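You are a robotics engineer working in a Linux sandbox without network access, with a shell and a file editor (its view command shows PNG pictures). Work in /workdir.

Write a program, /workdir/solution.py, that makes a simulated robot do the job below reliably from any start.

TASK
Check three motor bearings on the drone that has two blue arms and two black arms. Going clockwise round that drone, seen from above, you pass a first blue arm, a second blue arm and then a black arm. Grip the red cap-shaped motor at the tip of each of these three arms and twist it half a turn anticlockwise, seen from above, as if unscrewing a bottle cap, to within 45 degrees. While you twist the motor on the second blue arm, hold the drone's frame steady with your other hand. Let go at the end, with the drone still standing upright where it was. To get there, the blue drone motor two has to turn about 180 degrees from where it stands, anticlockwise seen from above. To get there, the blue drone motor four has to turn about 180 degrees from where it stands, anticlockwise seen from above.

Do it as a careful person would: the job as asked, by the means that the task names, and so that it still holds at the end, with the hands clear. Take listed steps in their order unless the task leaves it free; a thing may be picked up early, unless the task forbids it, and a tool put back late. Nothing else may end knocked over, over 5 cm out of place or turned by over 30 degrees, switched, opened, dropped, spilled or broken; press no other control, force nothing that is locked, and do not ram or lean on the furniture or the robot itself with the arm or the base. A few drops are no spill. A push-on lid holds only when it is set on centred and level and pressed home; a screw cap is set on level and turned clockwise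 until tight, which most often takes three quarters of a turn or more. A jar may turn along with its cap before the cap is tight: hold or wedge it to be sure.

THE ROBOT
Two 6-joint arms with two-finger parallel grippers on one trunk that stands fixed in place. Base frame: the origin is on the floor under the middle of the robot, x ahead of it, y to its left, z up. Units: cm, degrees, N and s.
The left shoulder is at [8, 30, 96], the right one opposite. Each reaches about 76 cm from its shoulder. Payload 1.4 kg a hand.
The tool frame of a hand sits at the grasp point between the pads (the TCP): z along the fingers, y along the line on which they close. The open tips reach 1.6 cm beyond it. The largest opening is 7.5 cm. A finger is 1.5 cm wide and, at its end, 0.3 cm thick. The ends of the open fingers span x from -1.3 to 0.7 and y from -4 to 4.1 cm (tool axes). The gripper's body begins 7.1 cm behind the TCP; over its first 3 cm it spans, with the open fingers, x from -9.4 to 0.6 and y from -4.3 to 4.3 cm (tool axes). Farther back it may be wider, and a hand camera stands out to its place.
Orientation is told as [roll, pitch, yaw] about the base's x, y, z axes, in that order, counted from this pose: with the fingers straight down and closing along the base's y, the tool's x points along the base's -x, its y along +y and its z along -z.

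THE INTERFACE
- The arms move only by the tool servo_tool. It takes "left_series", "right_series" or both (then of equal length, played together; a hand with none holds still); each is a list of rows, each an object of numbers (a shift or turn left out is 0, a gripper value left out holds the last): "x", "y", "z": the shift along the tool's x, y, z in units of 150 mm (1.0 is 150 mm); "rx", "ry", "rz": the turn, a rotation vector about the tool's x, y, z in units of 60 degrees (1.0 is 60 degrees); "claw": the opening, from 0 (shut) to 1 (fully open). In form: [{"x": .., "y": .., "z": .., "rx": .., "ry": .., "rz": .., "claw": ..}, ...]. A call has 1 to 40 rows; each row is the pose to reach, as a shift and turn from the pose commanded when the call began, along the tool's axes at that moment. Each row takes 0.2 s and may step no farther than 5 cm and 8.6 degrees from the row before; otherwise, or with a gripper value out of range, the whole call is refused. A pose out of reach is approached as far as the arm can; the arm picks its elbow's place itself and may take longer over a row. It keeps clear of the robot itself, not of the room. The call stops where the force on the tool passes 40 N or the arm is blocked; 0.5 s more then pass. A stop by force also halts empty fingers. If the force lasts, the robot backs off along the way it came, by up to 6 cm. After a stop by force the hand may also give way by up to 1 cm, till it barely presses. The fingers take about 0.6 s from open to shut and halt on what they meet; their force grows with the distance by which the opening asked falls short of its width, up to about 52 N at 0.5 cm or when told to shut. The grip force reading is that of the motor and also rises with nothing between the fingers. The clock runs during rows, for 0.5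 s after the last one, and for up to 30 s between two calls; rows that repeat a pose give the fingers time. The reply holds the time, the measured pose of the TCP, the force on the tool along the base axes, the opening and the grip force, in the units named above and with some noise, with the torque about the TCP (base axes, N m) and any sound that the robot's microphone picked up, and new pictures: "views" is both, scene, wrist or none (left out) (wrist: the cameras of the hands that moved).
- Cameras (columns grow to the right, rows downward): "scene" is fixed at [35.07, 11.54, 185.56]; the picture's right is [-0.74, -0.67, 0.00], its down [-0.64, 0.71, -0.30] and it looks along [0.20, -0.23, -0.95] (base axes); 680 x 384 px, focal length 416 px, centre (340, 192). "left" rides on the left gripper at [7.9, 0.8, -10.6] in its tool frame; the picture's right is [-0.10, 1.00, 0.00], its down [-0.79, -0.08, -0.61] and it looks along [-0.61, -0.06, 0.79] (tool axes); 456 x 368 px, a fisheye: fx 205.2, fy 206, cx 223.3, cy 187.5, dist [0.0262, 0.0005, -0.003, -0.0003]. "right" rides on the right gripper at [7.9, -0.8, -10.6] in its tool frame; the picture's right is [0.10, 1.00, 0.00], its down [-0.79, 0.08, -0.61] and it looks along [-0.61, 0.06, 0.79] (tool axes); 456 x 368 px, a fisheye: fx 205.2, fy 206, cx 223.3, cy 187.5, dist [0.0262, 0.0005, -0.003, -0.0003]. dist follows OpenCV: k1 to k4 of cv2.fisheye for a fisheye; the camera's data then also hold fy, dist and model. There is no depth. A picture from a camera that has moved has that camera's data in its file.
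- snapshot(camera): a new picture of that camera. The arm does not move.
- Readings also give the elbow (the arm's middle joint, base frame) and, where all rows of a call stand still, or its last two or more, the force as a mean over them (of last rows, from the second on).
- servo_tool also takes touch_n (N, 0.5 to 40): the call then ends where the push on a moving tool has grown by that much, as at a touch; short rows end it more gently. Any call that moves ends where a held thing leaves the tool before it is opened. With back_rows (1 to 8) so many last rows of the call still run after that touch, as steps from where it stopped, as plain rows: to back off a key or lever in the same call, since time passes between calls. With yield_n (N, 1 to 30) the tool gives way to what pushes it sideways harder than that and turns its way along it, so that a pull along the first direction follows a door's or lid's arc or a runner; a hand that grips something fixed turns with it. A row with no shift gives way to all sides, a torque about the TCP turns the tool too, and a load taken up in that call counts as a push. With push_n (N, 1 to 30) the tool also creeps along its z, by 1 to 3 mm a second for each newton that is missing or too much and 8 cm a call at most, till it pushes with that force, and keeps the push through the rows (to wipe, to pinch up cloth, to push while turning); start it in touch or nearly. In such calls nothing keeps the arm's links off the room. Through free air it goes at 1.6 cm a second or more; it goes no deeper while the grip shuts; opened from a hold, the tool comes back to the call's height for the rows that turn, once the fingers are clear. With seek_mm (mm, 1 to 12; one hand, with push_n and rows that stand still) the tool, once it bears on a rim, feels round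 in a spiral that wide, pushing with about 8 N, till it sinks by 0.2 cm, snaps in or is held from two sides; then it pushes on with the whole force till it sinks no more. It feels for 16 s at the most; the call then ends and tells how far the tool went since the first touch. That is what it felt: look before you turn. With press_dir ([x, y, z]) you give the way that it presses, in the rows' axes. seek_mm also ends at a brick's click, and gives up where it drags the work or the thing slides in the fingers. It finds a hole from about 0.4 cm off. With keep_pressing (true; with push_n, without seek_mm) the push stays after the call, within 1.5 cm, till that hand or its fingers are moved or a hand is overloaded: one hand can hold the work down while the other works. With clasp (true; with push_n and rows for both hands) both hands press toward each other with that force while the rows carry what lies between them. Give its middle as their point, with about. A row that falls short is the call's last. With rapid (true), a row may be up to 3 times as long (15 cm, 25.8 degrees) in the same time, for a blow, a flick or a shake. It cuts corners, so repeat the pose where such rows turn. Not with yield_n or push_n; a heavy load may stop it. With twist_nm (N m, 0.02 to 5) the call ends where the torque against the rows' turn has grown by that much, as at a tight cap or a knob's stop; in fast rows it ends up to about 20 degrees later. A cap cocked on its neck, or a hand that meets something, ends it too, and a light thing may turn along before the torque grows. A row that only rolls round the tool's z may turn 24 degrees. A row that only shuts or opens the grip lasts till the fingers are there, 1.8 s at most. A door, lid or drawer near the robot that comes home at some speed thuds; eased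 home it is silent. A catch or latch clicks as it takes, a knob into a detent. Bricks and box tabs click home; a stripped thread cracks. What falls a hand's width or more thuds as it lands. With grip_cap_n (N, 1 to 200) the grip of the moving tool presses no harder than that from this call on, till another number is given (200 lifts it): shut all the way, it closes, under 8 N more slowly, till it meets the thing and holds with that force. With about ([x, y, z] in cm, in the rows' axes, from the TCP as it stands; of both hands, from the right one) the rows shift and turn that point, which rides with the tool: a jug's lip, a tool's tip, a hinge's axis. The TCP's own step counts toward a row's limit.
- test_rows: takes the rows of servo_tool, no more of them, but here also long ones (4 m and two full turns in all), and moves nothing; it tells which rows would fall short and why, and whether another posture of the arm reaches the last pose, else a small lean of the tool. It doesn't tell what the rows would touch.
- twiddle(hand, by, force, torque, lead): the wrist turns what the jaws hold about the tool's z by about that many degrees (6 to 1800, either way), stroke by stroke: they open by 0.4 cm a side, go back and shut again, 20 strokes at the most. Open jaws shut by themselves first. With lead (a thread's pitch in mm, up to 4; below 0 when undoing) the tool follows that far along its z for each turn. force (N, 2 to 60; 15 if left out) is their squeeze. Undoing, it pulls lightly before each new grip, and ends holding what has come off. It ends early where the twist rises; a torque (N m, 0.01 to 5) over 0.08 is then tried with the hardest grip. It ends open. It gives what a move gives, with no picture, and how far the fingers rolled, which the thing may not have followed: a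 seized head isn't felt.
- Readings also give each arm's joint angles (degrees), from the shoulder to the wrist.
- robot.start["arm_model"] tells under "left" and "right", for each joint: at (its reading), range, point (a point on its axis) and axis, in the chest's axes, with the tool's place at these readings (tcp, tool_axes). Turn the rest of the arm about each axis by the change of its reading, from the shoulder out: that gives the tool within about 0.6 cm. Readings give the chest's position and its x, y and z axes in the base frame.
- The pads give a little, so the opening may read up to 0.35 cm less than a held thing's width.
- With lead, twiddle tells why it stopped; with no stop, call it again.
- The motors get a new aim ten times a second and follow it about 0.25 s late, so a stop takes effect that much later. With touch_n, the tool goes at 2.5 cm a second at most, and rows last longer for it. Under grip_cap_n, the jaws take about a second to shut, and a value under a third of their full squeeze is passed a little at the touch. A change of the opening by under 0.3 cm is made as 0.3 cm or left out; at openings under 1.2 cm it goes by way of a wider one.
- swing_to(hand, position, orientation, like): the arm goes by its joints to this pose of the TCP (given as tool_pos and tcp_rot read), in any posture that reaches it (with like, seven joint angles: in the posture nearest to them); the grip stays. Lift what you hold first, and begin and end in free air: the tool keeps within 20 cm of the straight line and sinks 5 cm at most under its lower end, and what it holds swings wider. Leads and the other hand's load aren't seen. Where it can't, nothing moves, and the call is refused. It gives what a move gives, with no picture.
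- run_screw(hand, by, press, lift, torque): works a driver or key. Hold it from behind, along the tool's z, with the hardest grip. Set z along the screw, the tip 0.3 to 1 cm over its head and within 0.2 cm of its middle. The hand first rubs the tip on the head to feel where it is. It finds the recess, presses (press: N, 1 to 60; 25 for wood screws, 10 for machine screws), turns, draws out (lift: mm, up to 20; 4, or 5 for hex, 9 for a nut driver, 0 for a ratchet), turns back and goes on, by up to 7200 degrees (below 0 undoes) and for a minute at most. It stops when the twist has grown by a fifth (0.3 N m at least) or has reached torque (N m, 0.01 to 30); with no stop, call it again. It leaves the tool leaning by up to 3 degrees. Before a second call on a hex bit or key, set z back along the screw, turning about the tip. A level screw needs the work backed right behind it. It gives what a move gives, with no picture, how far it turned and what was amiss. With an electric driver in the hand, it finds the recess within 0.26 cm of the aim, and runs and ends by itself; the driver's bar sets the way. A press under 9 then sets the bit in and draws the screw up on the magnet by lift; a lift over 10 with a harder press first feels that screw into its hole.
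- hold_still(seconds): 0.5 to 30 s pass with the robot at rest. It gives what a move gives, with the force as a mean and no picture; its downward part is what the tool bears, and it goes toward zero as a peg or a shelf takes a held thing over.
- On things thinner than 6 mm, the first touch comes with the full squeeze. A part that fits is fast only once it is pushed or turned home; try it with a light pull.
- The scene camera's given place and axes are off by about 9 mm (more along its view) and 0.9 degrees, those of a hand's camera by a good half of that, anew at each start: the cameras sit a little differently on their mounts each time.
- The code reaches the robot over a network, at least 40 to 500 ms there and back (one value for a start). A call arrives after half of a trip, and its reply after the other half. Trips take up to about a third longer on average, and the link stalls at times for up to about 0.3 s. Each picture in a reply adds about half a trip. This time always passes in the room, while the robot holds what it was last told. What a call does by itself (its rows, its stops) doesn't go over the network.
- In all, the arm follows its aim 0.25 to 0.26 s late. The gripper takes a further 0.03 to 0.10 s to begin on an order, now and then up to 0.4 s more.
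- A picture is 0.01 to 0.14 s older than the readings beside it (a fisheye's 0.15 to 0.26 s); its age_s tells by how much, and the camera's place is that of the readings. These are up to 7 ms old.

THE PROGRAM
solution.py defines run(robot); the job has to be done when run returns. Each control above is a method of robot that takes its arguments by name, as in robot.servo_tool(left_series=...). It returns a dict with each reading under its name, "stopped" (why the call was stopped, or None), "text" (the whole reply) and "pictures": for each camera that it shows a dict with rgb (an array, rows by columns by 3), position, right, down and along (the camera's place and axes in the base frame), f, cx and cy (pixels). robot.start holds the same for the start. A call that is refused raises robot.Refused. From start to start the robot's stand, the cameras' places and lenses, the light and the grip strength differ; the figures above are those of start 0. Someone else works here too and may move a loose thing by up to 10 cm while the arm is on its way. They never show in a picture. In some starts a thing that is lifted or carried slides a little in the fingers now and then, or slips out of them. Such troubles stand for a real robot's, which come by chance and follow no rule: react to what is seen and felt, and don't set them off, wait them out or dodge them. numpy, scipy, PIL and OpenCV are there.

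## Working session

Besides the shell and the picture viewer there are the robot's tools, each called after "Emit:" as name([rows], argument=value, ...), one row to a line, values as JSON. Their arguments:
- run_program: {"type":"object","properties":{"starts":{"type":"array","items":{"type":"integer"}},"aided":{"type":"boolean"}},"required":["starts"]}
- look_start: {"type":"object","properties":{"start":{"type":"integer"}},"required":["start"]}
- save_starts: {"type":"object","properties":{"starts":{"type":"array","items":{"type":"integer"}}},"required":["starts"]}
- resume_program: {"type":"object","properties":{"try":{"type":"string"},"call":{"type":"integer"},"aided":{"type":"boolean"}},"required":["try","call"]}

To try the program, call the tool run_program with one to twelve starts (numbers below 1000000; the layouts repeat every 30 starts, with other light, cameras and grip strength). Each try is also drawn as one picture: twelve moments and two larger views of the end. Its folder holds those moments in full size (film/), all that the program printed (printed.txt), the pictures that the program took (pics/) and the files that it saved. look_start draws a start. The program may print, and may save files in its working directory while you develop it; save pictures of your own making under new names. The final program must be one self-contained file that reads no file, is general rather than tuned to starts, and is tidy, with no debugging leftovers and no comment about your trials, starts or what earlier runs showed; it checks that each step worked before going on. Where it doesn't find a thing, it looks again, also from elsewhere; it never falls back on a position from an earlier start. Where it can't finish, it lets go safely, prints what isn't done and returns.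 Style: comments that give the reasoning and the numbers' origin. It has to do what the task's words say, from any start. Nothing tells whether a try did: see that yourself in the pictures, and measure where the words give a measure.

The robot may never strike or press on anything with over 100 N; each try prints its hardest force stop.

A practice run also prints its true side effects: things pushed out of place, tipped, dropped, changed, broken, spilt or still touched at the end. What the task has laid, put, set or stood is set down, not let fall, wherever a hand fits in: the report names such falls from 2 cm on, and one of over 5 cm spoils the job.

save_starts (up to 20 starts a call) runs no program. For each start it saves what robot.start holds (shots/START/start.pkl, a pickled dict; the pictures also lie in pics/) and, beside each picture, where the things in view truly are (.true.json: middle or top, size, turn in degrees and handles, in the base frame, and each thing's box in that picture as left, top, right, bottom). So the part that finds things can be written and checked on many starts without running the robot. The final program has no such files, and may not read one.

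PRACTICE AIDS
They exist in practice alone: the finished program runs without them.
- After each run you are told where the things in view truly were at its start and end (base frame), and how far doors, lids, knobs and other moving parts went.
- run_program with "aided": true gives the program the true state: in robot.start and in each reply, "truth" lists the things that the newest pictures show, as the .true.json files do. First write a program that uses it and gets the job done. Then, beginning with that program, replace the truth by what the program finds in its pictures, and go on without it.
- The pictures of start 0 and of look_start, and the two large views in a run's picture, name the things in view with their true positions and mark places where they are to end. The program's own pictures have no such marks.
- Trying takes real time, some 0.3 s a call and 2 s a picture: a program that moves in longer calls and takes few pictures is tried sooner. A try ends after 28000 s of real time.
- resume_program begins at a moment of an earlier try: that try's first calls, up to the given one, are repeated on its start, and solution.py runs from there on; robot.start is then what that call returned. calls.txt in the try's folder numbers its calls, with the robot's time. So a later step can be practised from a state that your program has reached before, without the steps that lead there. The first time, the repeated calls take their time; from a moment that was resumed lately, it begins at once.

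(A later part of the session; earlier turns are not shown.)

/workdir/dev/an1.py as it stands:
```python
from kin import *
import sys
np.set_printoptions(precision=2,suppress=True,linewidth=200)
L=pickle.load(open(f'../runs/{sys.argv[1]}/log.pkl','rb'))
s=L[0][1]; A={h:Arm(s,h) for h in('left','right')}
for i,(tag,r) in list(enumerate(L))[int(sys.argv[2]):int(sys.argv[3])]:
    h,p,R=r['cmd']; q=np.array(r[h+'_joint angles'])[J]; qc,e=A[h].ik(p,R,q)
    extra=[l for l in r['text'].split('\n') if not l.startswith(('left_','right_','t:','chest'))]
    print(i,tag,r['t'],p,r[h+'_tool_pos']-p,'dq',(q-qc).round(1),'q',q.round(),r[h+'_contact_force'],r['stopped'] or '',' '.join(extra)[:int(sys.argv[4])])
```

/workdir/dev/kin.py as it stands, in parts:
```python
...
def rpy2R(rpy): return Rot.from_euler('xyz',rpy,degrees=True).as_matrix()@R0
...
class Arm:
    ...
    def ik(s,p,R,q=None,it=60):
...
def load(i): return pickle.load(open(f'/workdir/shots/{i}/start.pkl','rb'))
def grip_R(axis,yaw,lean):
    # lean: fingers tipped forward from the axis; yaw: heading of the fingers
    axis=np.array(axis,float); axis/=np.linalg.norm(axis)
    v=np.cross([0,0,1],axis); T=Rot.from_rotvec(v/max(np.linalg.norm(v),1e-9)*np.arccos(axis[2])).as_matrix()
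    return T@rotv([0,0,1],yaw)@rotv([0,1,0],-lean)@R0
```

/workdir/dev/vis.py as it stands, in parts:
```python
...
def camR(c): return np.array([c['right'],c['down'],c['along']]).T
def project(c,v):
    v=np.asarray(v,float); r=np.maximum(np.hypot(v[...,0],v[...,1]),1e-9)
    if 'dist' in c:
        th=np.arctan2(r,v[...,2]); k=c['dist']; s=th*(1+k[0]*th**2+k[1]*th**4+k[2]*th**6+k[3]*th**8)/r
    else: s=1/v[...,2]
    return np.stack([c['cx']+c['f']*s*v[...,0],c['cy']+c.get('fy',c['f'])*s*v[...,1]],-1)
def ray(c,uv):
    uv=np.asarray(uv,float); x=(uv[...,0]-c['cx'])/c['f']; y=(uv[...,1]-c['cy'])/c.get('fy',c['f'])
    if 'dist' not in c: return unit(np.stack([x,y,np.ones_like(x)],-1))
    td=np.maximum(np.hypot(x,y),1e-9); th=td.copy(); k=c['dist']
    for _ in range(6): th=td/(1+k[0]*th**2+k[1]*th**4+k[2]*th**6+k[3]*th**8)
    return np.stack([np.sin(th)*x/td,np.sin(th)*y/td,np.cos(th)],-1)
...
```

```bash
cd /workdir/dev; python3 an1.py 004_start2 6 44 30 | cut -c1-190
```

```text
6 at 13.8 [ 71.7 -26.4 102.7] [-0.17 -0.16  0.37] dq [-0.3 -1.   1.5 -1.2 -0.5 -0.2] q [ 11.  44.  63.  -0. 123.   4.] [-11.0, -2.5, -2.1]  right joints allow a turn abou
7 wait 16.3 [ 71.7 -26.4 102.7] [-0.17 -0.15  0.4 ] dq [-0.2 -1.   1.5 -1.2 -0.5 -0.2] q [ 11.  44.  63.  -0. 123.   4.] [-6.9, -1.4, -1.5]  right joints allow a turn abou
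8 step 17.2 [ 72.  -26.4 102.7] [-0.14 -0.11  0.37] dq [-0.2 -0.9  1.4 -1.2 -0.4 -0.2] q [ 11.  45.  61.   0. 123.   4.] [-8.4, -2.3, -2.1]  right joints allow a turn abou
9 step 18.1 [ 72.3 -26.4 102.7] [-0.17 -0.09  0.37] dq [-0.1 -1.1  1.6 -1.3 -0.4 -0.1] q [ 11.  46.  60.   1. 123.   4.] [-7.7, -1.6, -1.3]  right joints allow a turn abou
10 step 19.0 [ 72.6 -26.4 102.7] [-0.08 -0.03  0.43] dq [-0.1 -0.9  1.2 -1.1 -0.3 -0.1] q [ 11.  47.  58.   2. 123.   4.] [-10.6, -2.6, -2.3]  right joints allow a turn abou
11 step 19.9 [ 72.9 -26.4 102.7] [-0.14 -0.08  0.48] dq [-0.1 -1.   1.3 -1.1 -0.3 -0.1] q [ 10.  48.  56.   2. 123.   4.] [-8.6, -2.0, -2.6]  right joints allow a turn abou
12 step 20.8 [ 73.2 -26.4 102.7] [-0.14  0.01  0.56] dq [-0.1 -1.1  1.3 -1.  -0.2 -0.1] q [ 10.  49.  54.   3. 123.   4.] [-9.9, -1.6, -1.7]  right joints allow a turn abou
13 step 21.8 [ 72.9 -26.4 102.7] [0.11 0.01 0.32] dq [-0.  -0.1 -0.1 -0.4 -0.3 -0.1] q [ 11.  49.  54.   3. 123.   4.] [11.2, 1.8, 3.1]  right joints allow a turn abou
14 step 22.7 [ 72.6 -26.4 102.7] [ 0.18  0.04 -0.76] dq [-0.1  0.8 -0.  -0.1 -0.3 -0.1] q [ 11.  49.  56.   3. 123.   4.] [13.8, 2.8, 1.7]  right joints allow a turn abou
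15 step 23.6 [ 72.3 -26.4 102.7] [ 0.15  0.03 -1.  ] dq [-0.   1.  -0.1 -0.  -0.4 -0.2] q [ 11.  48.  58.   2. 123.   4.] [9.8, 1.7, 0.9]  right joints allow a turn abou
16 step 24.5 [ 72.  -26.4 102.7] [ 0.16 -0.04 -1.01] dq [-0.1  1.  -0.1  0.  -0.4 -0.2] q [ 11.  47.  59.   2. 123.   4.] [8.9, 1.8, 1.8]  right joints allow a turn abou
17 step 25.6 [ 71.7 -26.4 102.7] [ 0.14 -0.08 -0.91] dq [-0.3  0.7  0.1 -0.  -0.5 -0.2] q [ 11.  46.  61.   1. 123.   4.] [13.9, 2.7, 1.4]  right joints allow a turn abou
18 step 26.6 [ 71.4 -26.4 102.7] [ 0.16 -0.14 -0.96] dq [-0.2  0.8  0.1  0.  -0.5 -0.2] q [ 11.  45.  63.   0. 123.   4.] [7.2, 0.8, 0.0]  right joints allow a turn abou
19 step 27.4 [ 71.1 -26.4 102.7] [ 0.16 -0.12 -0.94] dq [-0.2  0.8  0.   0.  -0.5 -0.3] q [ 11.  45.  64.  -0. 123.   4.] [10.8, 2.6, 1.2]  right joints allow a turn abou
20 step 28.3 [ 70.8 -26.4 102.7] [ 0.13 -0.18 -0.98] dq [-0.2  0.8  0.2 -0.1 -0.6 -0.3] q [ 11.  44.  66.  -1. 123.   4.] [8.9, 1.5, 1.7]  right joints allow a turn abou
21 step 29.2 [ 70.5 -26.4 102.7] [ 0.1  -0.14 -0.88] dq [-0.3  0.7  0.3 -0.1 -0.5 -0.3] q [ 11.  43.  67.  -2. 123.   4.] [12.7, 1.9, 0.9]  right joints allow a turn abou
22 step 30.1 [ 70.2 -26.4 102.7] [ 0.17 -0.14 -0.9 ] dq [-0.3  0.9 -0.1  0.2 -0.6 -0.3] q [ 11.  42.  68.  -2. 123.   4.] [6.4, 0.4, 0.3]  right joints allow a turn abou
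23 step 30.9 [ 70.7 -26.4 102.7] [-0.12 -0.16 -0.36] dq [-0.2 -0.4  1.2 -0.6 -0.5 -0.3] q [ 11.  42.  67.  -2. 123.   4.] [-11.1, -2.1, -2.7]  right joints allow a turn abou
24 step 31.8 [ 71.2 -26.4 102.7] [-0.12 -0.05  0.7 ] dq [-0.1 -1.   1.  -0.9 -0.4 -0.2] q [ 11.  43.  64.  -1. 123.   4.] [-8.8, -2.1, -1.8]  right joints allow a turn abou
25 step 32.7 [ 71.7 -26.4 102.7] [-0.17  0.03  0.31] dq [ 0.  -0.9  1.4 -1.1 -0.3 -0.2] q [ 11.  44.  62.  -0. 123.   4.] [-8.7, -1.3, -2.5]  right joints allow a turn abou
26 step 33.6 [ 71.7 -26.1 102.7] [-0.12 -0.15  0.44] dq [-0.2 -0.9  1.1 -0.9 -0.5 -0.3] q [ 11.  45.  62.   0. 123.   4.] [-8.0, -2.3, -2.3]  right joints allow a turn abou
27 step 34.5 [ 71.7 -25.8 102.7] [-0.09 -0.16  0.57] dq [-0.2 -0.9  0.9 -0.8 -0.5 -0.3] q [ 11.  45.  61.   0. 123.   4.] [-8.6, -1.8, -1.3]  right joints allow a turn abou
28 step 35.4 [ 71.7 -25.5 102.7] [-0.1  -0.11  0.54] dq [-0.2 -1.   1.  -0.9 -0.5 -0.3] q [ 12.  45.  61.   1. 124.   4.] [-1.0, -0.4, -0.4]  right joints allow a turn abou
29 step 36.4 [ 71.7 -25.2 102.7] [-0.08 -0.17  0.53] dq [-0.2 -0.9  1.  -0.8 -0.5 -0.3] q [ 12.  45.  61.   1. 124.   4.] [-0.3, -1.3, 0.2]  right joints allow a turn abou
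30 step 37.3 [ 71.7 -24.9 102.7] [-0.16 -0.16  0.47] dq [-0.2 -1.1  1.4 -1.  -0.5 -0.4] q [ 12.  45.  61.   1. 124.   4.] [-6.5, -2.1, -1.1]  right joints allow a turn abou
31 step 38.4 [ 71.7 -25.2 102.7] [-0.14  0.05  0.48] dq [-0.  -0.9  1.  -0.8 -0.3 -0.3] q [ 12.  45.  61.   1. 124.   4.] [-4.3, -1.5, 0.0]  right joints allow a turn abou
32 step 39.2 [ 71.7 -25.5 102.7] [-0.13  0.11  0.5 ] dq [ 0.1 -0.7  0.7 -0.5  0.  -0.1] q [ 12.  45.  61.   1. 124.   4.] [-2.8, -1.0, 0.6]  right joints allow a turn abou
33 step 40.1 [ 71.7 -25.8 102.7] [-0.1   0.24  0.51] dq [ 0.2 -0.6  0.3 -0.4  0.1 -0. ] q [ 12.  45.  61.   1. 124.   4.] [5.9, 1.4, 1.2]  right joints allow a turn abou
34 step 41.0 [ 71.7 -26.1 102.7] [-0.07  0.21  0.42] dq [ 0.2 -0.3  0.1 -0.2  0.2  0.1] q [ 11.  45.  61.   1. 124.   4.] [3.6, 0.5, 1.0]  right joints allow a turn abou
35 step 41.9 [ 71.7 -26.4 102.7] [-0.04  0.23  0.28] dq [ 0.2 -0.3 -0.  -0.1  0.2  0.2] q [ 11.  45.  61.   1. 123.   4.] [1.6, 0.2, 0.1]  right joints allow a turn abou
36 step 42.8 [ 71.7 -26.7 102.7] [-0.01  0.25  0.18] dq [ 0.3 -0.1 -0.1 -0.   0.2  0.2] q [ 11.  45.  61.   1. 123.   4.] [3.4, 1.9, 1.8]  right joints allow a turn abou
37 step 43.7 [ 71.7 -27.  102.7] [0.02 0.31 0.03] dq [ 0.3  0.1 -0.1 -0.   0.2  0.3] q [ 10.  45.  62.   0. 123.   4.] [1.7, 0.5, 0.6]  right joints allow a turn abou
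38 step 44.6 [ 71.7 -27.3 102.7] [ 0.01  0.26 -0.23] dq [ 0.3  0.2 -0.  -0.   0.2  0.2] q [ 10.  45.  62.   0. 122.   4.] [4.8, 0.9, 1.5]  right joints allow a turn abou
39 step 45.5 [ 71.7 -27.6 102.7] [ 0.03  0.23 -0.39] dq [ 0.2  0.4  0.  -0.   0.2  0.2] q [ 10.  45.  62.   0. 122.   4.] [5.4, 1.4, 1.2]  right joints allow a turn abou
40 step 46.4 [ 71.7 -27.9 102.7] [ 0.02  0.24 -0.72] dq [ 0.2  0.4  0.3 -0.1  0.1  0.3] q [ 10.  45.  63.  -0. 122.   4.] [11.2, 1.8, 1.2]  right joints allow a turn abou
41 step 47.3 [ 71.7 -27.4 102.7] [-0.01 -0.01 -0.76] dq [-0.1  0.3  0.8 -0.4 -0.3  0.1] q [ 10.  45.  63.  -0. 122.   4.] [1.6, -0.3, 0.1]  right joints allow a turn abou
42 step 48.2 [ 71.7 -26.9 102.7] [-0.05 -0.17 -0.74] dq [-0.2  0.   1.1 -0.7 -0.5 -0. ] q [ 10.  45.  63.  -0. 122.   4.] [-9.9, -3.1, -2.0]  right joints allow a turn abou
43 step 49.0 [ 71.7 -26.4 102.7] [ 0.   -0.17 -0.29] dq [-0.3 -0.3  1.  -0.8 -0.6 -0.2] q [ 11.  45.  62.   0. 123.   4.] [-5.3, -1.3, -1.8]  right joints allow a turn abou
```

```bash
cd /workdir/dev; python3 an1.py 004_start1 62 80 0 | cut -c1-150;  python3 an1.py 004_start1 98 102 0 | cut -c1-150; python3 an1.py 004_start1 108 122 0 | cut -c1-150; python3 an1.py 004_start1 164 182 0 | cut -c1-150
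cat > reach2.py <<'EOF'
from kin import *
s=load(0); ax=[-0.02,0.11,0.99]
for side,name,ps,ys in [('right','four',[(78.7,-21.4,94.5),(73.7,-16.4,94.5)],range(-40,31,10)),('left','two',[(62,16.2,89.5),(57,11.2,89.5)],range(-40,51,10))]:
    a=Arm(s,side)
    for p in ps:
        print(side,name,p,list(ys))
        for lean in range(50 if name=='two' else 65,96 if name=='four' else 71,5):
            row=''
            for yaw in ys:
                q1,e=a.ik(np.array(p),grip_R(ax,yaw,lean),[0,60,60,20,90,0],60)
                row+='%5d'%q1[2] if e<0.1 else '    .'
            print('  %2d'%lean,row)
EOF
python3 reach2.py
```

```text
62 yaw 74.7 [ 71.7 -16.4 102.7] [ 0.    0.38 -1.22] dq [ 0.4  1.1 -0.   0.   0.5  0.3] q [ 20.  53.  48.   8. 128.   6.] [11.5, 5.7, 1.4]  
63 yaw 75.7 [ 71.7 -16.4 102.7] [ 0.03  0.14 -0.81] dq [ 0.2  0.9 -0.4  0.4  0.4  0.5] q [ 19.  50.  53.   6. 122.   4.] [9.1, 2.8, 1.3]  
64 yaw 76.8 [ 71.7 -16.4 102.7] [ 0.02  0.22 -1.02] dq [ 0.3  0.8 -0.1  0.3  0.3  0.5] q [ 18.  48.  56.   4. 116.   2.] [2.3, 0.1, -0.4]  
65 yaw 77.8 [ 71.7 -16.4 102.7] [-0.01  0.24 -0.91] dq [ 0.2  0.7  0.1 -0.1  0.4  0.1] q [ 17.  47.  59.   3. 110.  -0.] [9.6, 3.1, 1.1]  
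66 yaw 78.8 [ 71.7 -16.4 102.7] [ 0.04  0.21 -0.95] dq [ 0.2  0.9 -0.1  0.2  0.3  0.3] q [ 15.  46.  60.   2. 104.  -2.] [0.4, -0.5, -0.5]  
67 yaw 79.8 [ 71.7 -16.4 102.7] [ 0.12  0.17 -1.  ] dq [ 0.2  1.  -0.1 -0.1  0.1  0.4] q [14. 45. 61.  2. 98. -4.] [-2.6, -1.4, -1.3]  
68 yaw 80.9 [ 71.7 -16.4 102.7] [ 0.03  0.17 -1.22] dq [0.2 1.1 0.  0.1 0.4 0.5] q [13. 45. 61.  3. 92. -6.] [3.6, 1.1, -1.2]  
69 yaw 81.9 [ 71.7 -16.4 102.7] [-0.03  0.17 -1.29] dq [ 0.2  0.8  0.8 -0.5  0.2  0.4] q [11. 45. 61.  4. 86. -8.] [-2.2, -1.0, -2.4]  
70 yaw 82.9 [ 71.7 -16.4 102.7] [-0.02  0.19 -0.23] dq [ 0.2  0.   0.6 -0.7  0.5  0.4] q [ 10.  45.  58.   6.  80. -10.] [-3.9, -0.2, -1.5]  
71 yaw 83.9 [ 71.7 -16.4 102.7] [ 0.21 -0.2  -0.56] dq [-0.2  0.6 -0.2 -0.1 -0.2 -0.3] q [11. 45. 60.  4. 85. -9.] [9.3, 0.7, 1.3]  
72 yaw 85.2 [ 71.7 -16.4 102.7] [ 0.12 -0.03 -0.83] dq [-0.2  0.7 -0.  -0.1 -0.4 -0.3] q [12. 45. 61.  3. 91. -7.] [8.4, 1.2, 2.0]  
73 yaw 86.2 [ 71.7 -16.4 102.7] [ 0.04 -0.12 -0.89] dq [-0.2  0.6  0.1  0.4 -0.5 -0.2] q [14. 45. 61.  3. 97. -5.] [-6.5, -1.6, -3.0]  
74 yaw 87.3 [ 71.7 -16.4 102.7] [-0.04 -0.22 -0.36] dq [-0.3  0.   0.5  0.1 -0.4 -0.5] q [ 15.  45.  61.   2. 103.  -3.] [5.9, 0.6, 1.7]  
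75 yaw 88.3 [ 71.7 -16.4 102.7] [-0.2  -0.19  0.39] dq [-0.2 -0.9  0.7 -0.1 -0.3 -0.7] q [ 16.  45.  60.   3. 109.  -1.] [-6.6, -2.2, -0.7]  
76 yaw 89.3 [ 71.7 -16.4 102.7] [-0.12 -0.12  0.38] dq [-0.1 -0.9  0.9 -0.6 -0.6 -0.4] q [ 18.  47.  58.   3. 115.   1.] [-7.3, -3.2, -1.7]  
77 yaw 90.4 [ 71.7 -16.4 102.7] [-0.07 -0.2   0.52] dq [-0.2 -0.8  0.6 -0.2 -0.7 -0.3] q [ 19.  49.  54.   5. 121.   3.] [-11.4, -4.5, -3.1]  
78 yaw 91.4 [ 71.7 -16.4 102.7] [-0.08 -0.12  0.54] dq [-0.1 -1.   0.9 -0.8 -0.4 -0.5] q [ 20.  51.  50.   8. 127.   5.] [0.7, 0.4, -0.5]  
79 yaw 92.4 [ 71.7 -16.4 102.7] [-0.12 -0.16  0.5 ] dq [-0.2 -1.4  2.1 -1.4 -0.5 -0.7] q [ 21.  54.  44.  11. 132.   8.] [-10.3, -4.5, -2.1]  
98 yawfast 113.9 [ 71.7 -16.4 102.7] [-0.01  0.18 -0.37] dq [ 0.2  0.2  0.3 -0.2  0.5  0.2] q [ 10.  46.  58.   6.  80. -10.] [-2.2, 0.7, -1.7]  
99 yawfast 117.0 [ 71.7 -16.4 102.7] [-0.07 -0.17  0.63] dq [-0.2 -0.9  0.8 -0.6 -0.3 -0.7] q [ 21.  55.  43.  12. 132.   8.] [-7.5, -3.6, -0.7]  
100 yawfast 119.9 [ 71.7 -16.4 102.7] [-0.07  0.18 -0.61] dq [ 0.2  0.2  0.8 -0.6  0.5  0.3] q [ 10.  46.  59.   6.  80. -10.] [-3.0, 0.5, -1.9]  
101 yawfast 122.9 [ 71.7 -16.4 102.7] [-0.13 -0.18  0.54] dq [-0.2 -1.5  2.2 -1.5 -0.4 -0.4] q [ 21.  54.  44.  11. 132.   8.] [-8.0, -3.6, -2.4]  
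108 at 140.5 [55.  21.2 98.2] [-0.25  0.35 -0.16] dq [-0.1 -0.5  0.6  0.3  0.6 -0.1] q [  8.  10. 114.  -6.  86.   4.] [-6.8, 0.5, -1.5]  
109 wait 143.1 [55.  21.2 98.2] [-0.18  0.25  0.  ] dq [-0.  -0.5  0.4  0.3  0.6 -0.1] q [  8.  10. 114.  -6.  86.   4.] [-3.6, 1.5, 0.1]  
110 step 144.2 [55.3 21.2 98.2] [-0.22  0.23 -0.19] dq [-0.1 -0.4  0.6  0.2  0.7 -0.1] q [  8.  11. 113.  -6.  86.   4.] [-3.8, 0.8, -0.7]  
111 step 145.2 [55.6 21.2 98.2] [-0.16  0.19 -0.01] dq [ 0.  -0.4  0.5  0.1  0.6 -0.1] q [  8.  12. 112.  -6.  86.   4.] [-7.7, 1.3, -1.3]  
112 step 146.3 [55.9 21.2 98.2] [-0.06  0.23  0.07] dq [-0.1 -0.3  0.2  0.1  0.6 -0. ] q [  8.  12. 111.  -6.  86.   4.] [-7.1, 0.6, -1.3]  
113 step 147.3 [56.2 21.2 98.2] [-0.1   0.11  0.11] dq [ 0.1 -0.4  0.3 -0.1  0.6 -0. ] q [  8.  13. 110.  -6.  86.   4.] [-3.7, 0.9, -2.3]  
114 step 148.4 [56.5 21.2 98.2] [-0.09  0.08  0.13] dq [ 0.1 -0.4  0.3 -0.   0.7  0. ] q [  8.  13. 110.  -6.  86.   4.] [-6.1, 0.6, -1.0]  
115 step 149.4 [56.2 21.2 98.2] [0.2  0.08 0.15] dq [ 0.   0.1 -0.4  0.1  0.5 -0. ] q [  8.  13. 110.  -6.  86.   4.] [1.5, -1.4, 0.1]  
116 step 150.3 [55.9 21.2 98.2] [ 0.34  0.06 -0.09] dq [ 0.1  0.7 -0.8  0.2  0.5 -0. ] q [  8.  13. 110.  -6.  86.   4.] [3.9, -0.5, 1.1]  
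117 step 151.4 [55.6 21.2 98.2] [ 0.29  0.11 -0.26] dq [ 0.   0.8 -0.7  0.3  0.4 -0.1] q [  8.  13. 111.  -6.  86.   4.] [4.3, -1.6, 0.7]  
118 step 152.4 [55.3 21.2 98.2] [ 0.22  0.06 -0.31] dq [ 0.   0.8 -0.7  0.4  0.5 -0.1] q [  8.  12. 112.  -6.  86.   4.] [6.6, 0.1, 0.5]  
119 step 153.4 [55.  21.2 98.2] [ 0.17  0.12 -0.33] dq [-0.1  0.7 -0.5  0.5  0.3 -0.1] q [  8.  12. 113.  -6.  86.   4.] [3.8, -1.0, 0.4]  
120 step 154.4 [54.7 21.2 98.2] [ 0.15  0.16 -0.34] dq [-0.1  0.6 -0.5  0.6  0.2 -0.2] q [  8.  11. 113.  -6.  86.   4.] [8.3, -0.2, 0.7]  
121 step 155.4 [54.4 21.2 98.2] [ 0.2   0.21 -0.42] dq [-0.2  0.8 -0.7  0.7  0.2 -0.2] q [  8.  10. 114.  -6.  86.   4.] [3.7, -0.2, 0.4]  
164 yaw 199.4 [55.  21.2 98.2] [ 0.06  0.28 -0.72] dq [-0.5  0.6  0.7 -1.  -0.5 -0.5] q [ 10.  11. 114.  -6.  91.   7.] [1.6, 1.4, -2.2]  
165 yaw 200.4 [55.  21.2 98.2] [-0.04  0.14 -0.56] dq [-0.3  0.4  0.6 -0.4 -0.3 -0.2] q [ 11.  11. 113.  -5.  97.  11.] [0.1, 1.3, -2.6]  
166 yaw 201.4 [55.  21.2 98.2] [-0.06  0.14 -0.11] dq [-0.3 -0.2  0.4 -0.2 -0.5 -0.4] q [ 13.  11. 111.  -3. 102.  14.] [-7.0, 3.2, -2.1]  
167 yaw 202.6 [55.  21.2 98.2] [-0.07  0.14  0.23] dq [-0.2 -0.7  0.8 -0.9 -0.5 -0.5] q [ 14.  12. 110.  -1. 108.  18.] [-3.9, 2.2, 0.0]  
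168 yaw 203.8 [55.  21.2 98.2] [-0.09  0.18  0.17] dq [-0.2 -0.6  0.5 -0.4 -0.3 -0.2] q [ 16.  13. 108.   2. 113.  22.] [-4.8, 3.1, -1.2]  
169 yaw 204.8 [55.  21.2 98.2] [-0.01  0.2   0.2 ] dq [-0.3 -0.4  0.1 -0.1 -0.4 -0.6] q [ 17.  14. 104.   6. 118.  26.] [-4.9, 2.6, -1.6]  
170 yaw 205.8 [55.  21.2 98.2] [-0.06  0.23  0.11] dq [-0.4 -0.6  0.7 -0.6 -0.6 -0.8] q [ 18.  16. 102.  10. 122.  30.] [-4.5, 2.8, -2.7]  
171 yaw 206.8 [55.  21.2 98.2] [-0.01  0.16  0.2 ] dq [-0.3 -0.5  0.4 -0.5 -0.6 -0.6] q [ 19.  18.  98.  15. 127.  35.] [-1.1, 2.0, 0.3]  
172 yaw 207.8 [55.  21.2 98.2] [-0.01  0.19  0.1 ] dq [-0.3 -0.6  0.8 -0.8 -0.6 -0.8] q [ 20.  20.  94.  21. 131.  40.] [-1.6, 1.4, -0.3]  
173 yaw 208.8 [55.  21.2 98.2] [ 0.07 -0.14 -0.53] dq [ 0.3  1.  -0.6  0.6  0.5  0.2] q [ 20.  20.  97.  16. 128.  36.] [5.1, -3.0, 0.6]  
174 yaw 209.8 [55.  21.2 98.2] [ 0.03 -0.12 -0.34] dq [ 0.2  0.6 -0.2  0.2  0.3  0.2] q [ 19.  17. 101.  11. 123.  31.] [8.0, -4.7, 0.4]  
175 yaw 211.0 [55.  21.2 98.2] [ 0.09 -0.09 -0.36] dq [ 0.2  0.8 -0.7  0.7  0.4  0.3] q [ 18.  16. 104.   7. 119.  26.] [7.0, -3.6, 0.0]  
176 yaw 212.1 [55.  21.2 98.2] [ 0.13 -0.07 -0.4 ] dq [ 0.1  0.7 -0.4  0.2  0.2  0.3] q [ 16.  14. 107.   3. 114.  22.] [2.2, -1.1, -0.2]  
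177 yaw 213.1 [55.  21.2 98.2] [ 0.07 -0.11 -0.43] dq [ 0.2  0.6 -0.2  0.2  0.3  0.1] q [ 15.  13. 109.   0. 108.  18.] [4.6, -2.6, 1.3]  
178 yaw 214.2 [55.  21.2 98.2] [ 0.04 -0.08 -0.45] dq [ 0.3  0.7 -0.4  0.6  0.5  0.2] q [ 13.  12. 110.  -2. 103.  15.] [2.8, -1.8, 1.4]  
179 yaw 215.2 [55.  21.2 98.2] [ 0.04 -0.15 -0.48] dq [ 0.3  0.7 -0.3  0.5  0.6  0.5] q [ 12.  12. 112.  -4.  98.  12.] [3.7, -1.2, 0.6]  
180 yaw 216.2 [55.  21.2 98.2] [ 0.05 -0.06 -0.4 ] dq [ 0.2  0.6 -0.5  0.9  0.5  0.3] q [ 10.  11. 112.  -5.  92.   8.] [4.6, -1.2, 1.0]  
181 yaw 217.2 [55.  21.2 98.2] [ 0.03 -0.05 -0.49] dq [ 0.2  0.6 -0.1  0.2  0.4  0.4] q [  8.  11. 113.  -6.  86.   5.] [4.4, -2.0, 0.1]  
right four (78.7, -21.4, 94.5) [-40, -30, -20, -10, 0, 10, 20, 30]
  65     .    .    .    .    .    .    .    .
  70     .    .    .    .   27   28    .    .
  75     .    .   13   37   43   43   38   18
  80     .    .   35   46   51   52   48   37
  85     .    .   42   52   57   57   54   45
  90     .   24   46   56   60   61   58   50
  95     .   26   48   57   62   63   60   53
right four (73.7, -16.4, 94.5) [-40, -30, -20, -10, 0, 10, 20, 30]
  65     .    .   27   43   49   51   49   42
  70     .   13   44   54   59   61   59   54
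  75     .   38   53   62   66   68   66   62
  80     .   47   59   67   72   73   72   68
  85    30   52   64   71   76   77   76   72
  90    32   54   66   74   78   80   79   75
  95    28   54   67   75   80   81   81   77
left two (62, 16.2, 89.5) [-40, -30, -20, -10, 0, 10, 20, 30, 40, 50]
  50    83   86   88   88   87   83   77   69   57   35
  55    89   93   95   95   93   89   84   75   63   43
  60    95   99  100  101   99   95   89   81   68   49
  65   100  103  105  105  104  100   94   86   73   54
  70   104  107  109  110  108  104   99   90   78   58
left two (57, 11.2, 89.5) [-40, -30, -20, -10, 0, 10, 20, 30, 40, 50]
  50    97  100  100   99   97   92   86   77   66   48
  55   103  105  106  105  102   98   91   82   70   51
  60   108  111  111  110  108  103   96   87   74   54
  65   113  115  116  115  112  107  101   91   77   56
  70   116  119  120  119  116  111  105   95   81   58
```

```bash
cd /workdir; ls runs/004_start1/pics/*.png | tr '\n' ' '; python3 - <<'EOF'
import pickle
from PIL import Image
W=Image.new('RGB',(456*4,368*3))
for k,s in enumerate([0,1,2]):
    L=pickle.load(open(f'runs/004_start{s}/log.pkl','rb'))
    P=[(t,h,c) for t,r in L[1:] for h,c in r['pictures'].items()]
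    R=[p for p in P if p[1]=='right']; Lf=[p for p in P if p[1]=='left']
    for j,p in enumerate([R[0],R[2],Lf[0],Lf[3]]): W.paste(Image.fromarray(p[2]['rgb']),(j*456,k*368))
W.save('pics/a.png')
EOF
```

```text
runs/004_start1/pics/000_left.png runs/004_start1/pics/000_right.png runs/004_start1/pics/000_scene.png runs/004_start1/pics/001_right.png runs/004_start1/pics/002_right.png runs/004_start1/pics/004_right.png runs/004_start1/pics/005_right.png runs/004_start1/pics/006_right.png runs/004_start1/pics/118_right.png runs/004_start1/pics/120_right.png runs/004_start1/pics/121_right.png runs/004_start1/pics/123_right.png runs/004_start1/pics/125_left.png runs/004_start1/pics/127_left.png runs/004_start1/pics/128_left.png runs/004_start1/pics/129_left.png runs/004_start1/pics/130_left.png runs/004_start1/pics/234_left.png runs/004_start1/pics/235_left.png runs/004_start1/pics/236_left.png runs/004_start1/pics/237_left.png 
```

View /workdir/pics/a.png

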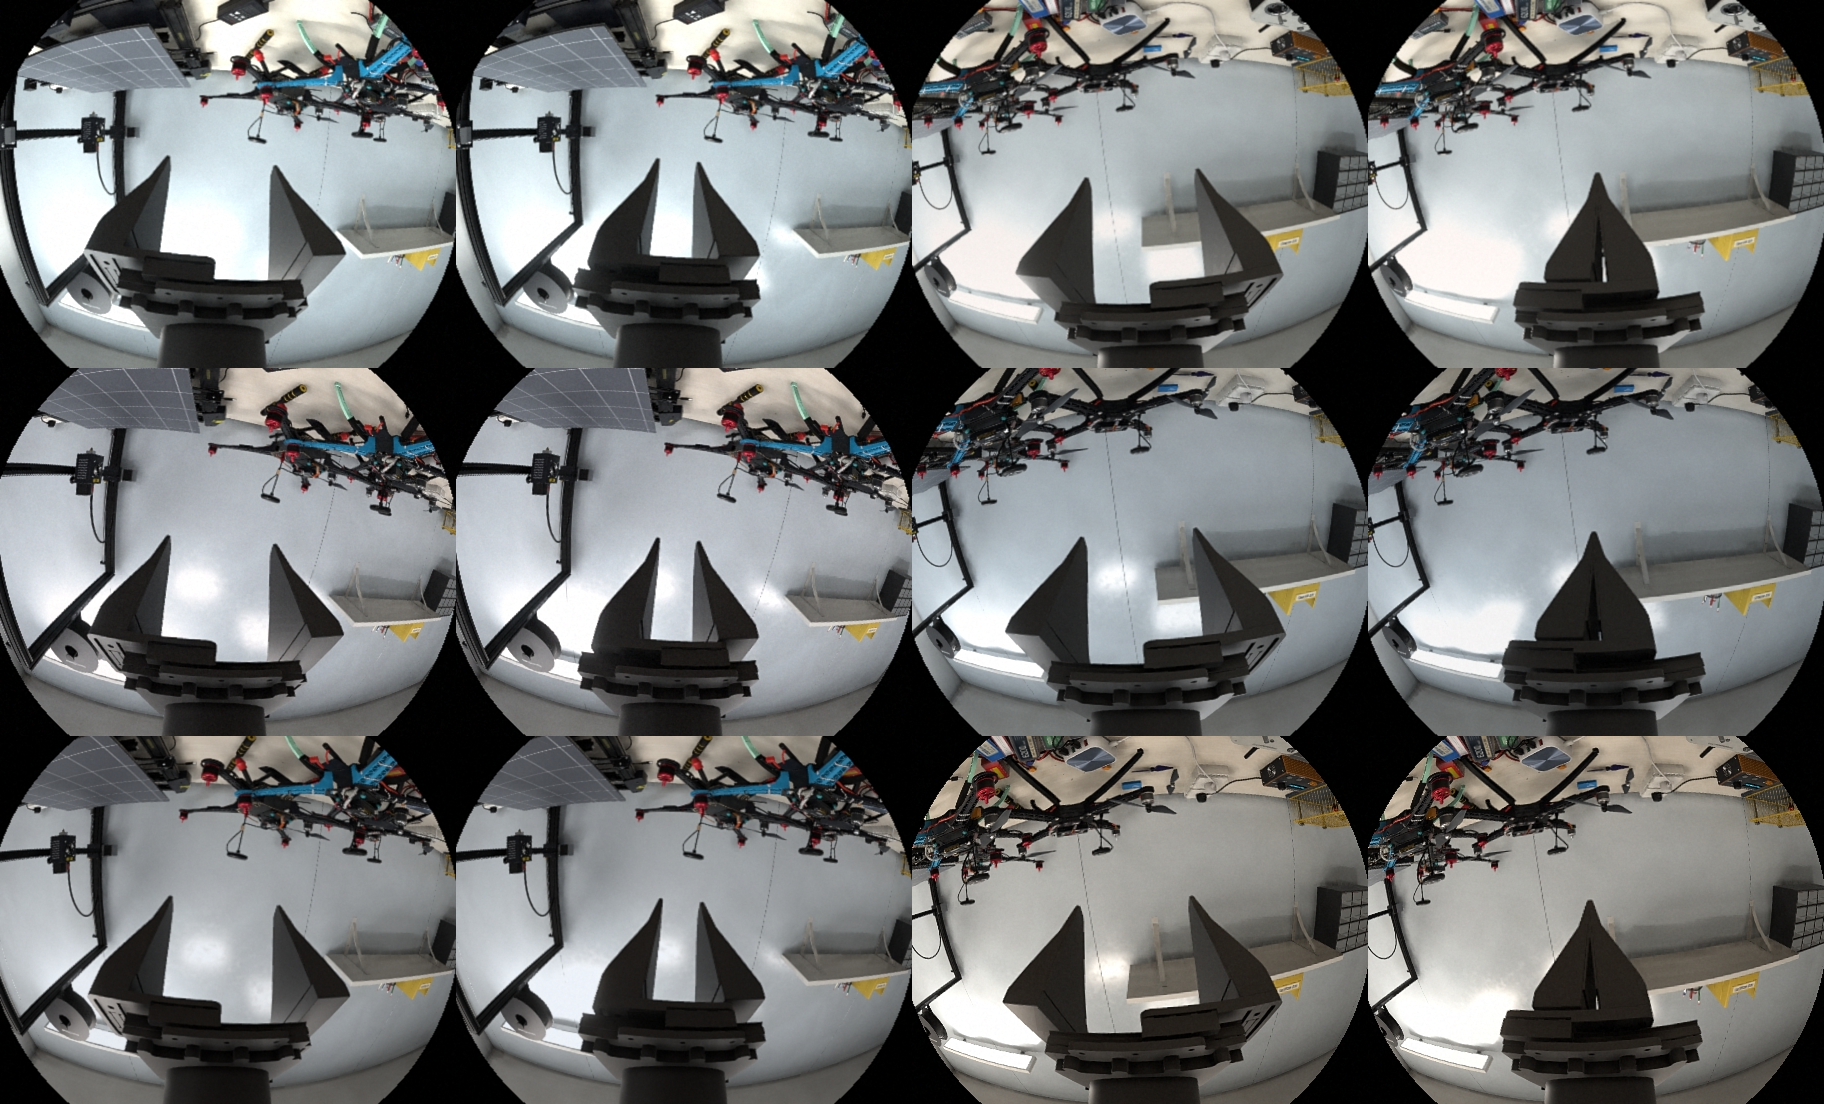

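```bash
cd /workdir/dev; cat > tips.py <<'EOF'
from vis import *
from kin import *
np.set_printoptions(precision=2,suppress=True,linewidth=200)
def tip_px(c,guess,S=4,half=22):
    u,v=np.round(guess).astype(int); g=cv2.cvtColor(c['rgb'][v-half:v+half,u-half:u+half],cv2.COLOR_RGB2GRAY)
    g=cv2.resize(g,None,fx=S,fy=S,interpolation=cv2.INTER_CUBIC)
    lo,hi=np.percentile(g,[3,60]); m=(g<(lo+hi)/2).astype(np.uint8)
    n,lab,st,_=cv2.connectedComponentsWithStats(m)
    k=max((i for i in range(1,n) if st[i,1]+st[i,3]==m.shape[0]),key=lambda i:st[i,4])
    ys,xs=np.nonzero(lab==k); top=ys<ys.min()+2*S
    return (np.array([xs[top].mean(),ys[top].mean()])+.5)/S-.5+[u-half,v-half]
for s in range(3):
    L=pickle.load(open(f'../runs/004_start{s}/log.pkl','rb'))
    for hand in ('right','left'):
        rows=[]
        for t,r in L[1:]:
            if t in('up','claw') and hand in r['pictures']:
                c=r['pictures'][hand]; w=r[hand+'_gripper_width']; Rm=rpy2R(r[hand+'_tcp_rot']); pm=np.array(r[hand+'_tool_pos'])
                Rc=Rm.T@camR(c); pc=Rm.T@(c['position']-pm)
                if w<2: continue
                d=[Rc@ray(c,tip_px(c,project(c,Rc.T@(np.array([0.5,k*w/2,1.5])-pc)))) for k in(-1,1)]
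                # tips at y=+-(w/2+e)
                Am=np.concatenate([np.eye(3)-np.outer(x,x) for x in d]); b=np.concatenate([(np.eye(3)-np.outer(x,x))@(pc-[0,k*(w/2+0.15),0]) for x,k in zip(d,(-1,1))])
                p=np.linalg.lstsq(Am,b,rcond=None)[0]; rows.append(np.r_[w,p,np.abs(Am@p-b).max()])
        print(s,hand,*rows)
EOF
python3 tips.py
```

```text
0 right [ 7.51  0.65 -0.09  1.92  0.02] [ 4.51  0.65 -0.09  1.89  0.01] [ 2.59  0.74 -0.08  1.74  0.  ] [ 5.21  0.67 -0.1   1.87  0.01]
0 left [7.51 0.13 0.44 1.02 0.  ] [4.51 0.12 0.44 1.   0.01] [2.59 0.16 0.44 0.92 0.  ] [5.21 0.14 0.46 0.97 0.  ]
1 right [ 7.5  -0.04 -0.13  1.57  0.  ] [ 4.5  -0.   -0.14  1.52  0.  ] [ 2.6   0.07 -0.14  1.41  0.  ] [ 5.24 -0.04 -0.11  1.55  0.  ]
1 left [7.5  0.84 0.18 1.   0.01] [4.5  0.88 0.19 0.93 0.01] [2.6  0.86 0.18 0.96 0.  ] [5.26 0.86 0.19 0.99 0.  ]
2 right [7.49 0.51 0.04 1.68 0.01] [4.51 0.51 0.01 1.62 0.01] [2.59 0.58 0.01 1.52 0.01] [5.22 0.51 0.02 1.64 0.01]
2 left [ 7.49  0.86 -0.05  0.95  0.01] [ 4.51  0.86 -0.04  1.01  0.01] [ 2.59  0.92 -0.04  0.89  0.  ] [ 5.25  0.85 -0.05  0.97  0.01]
```

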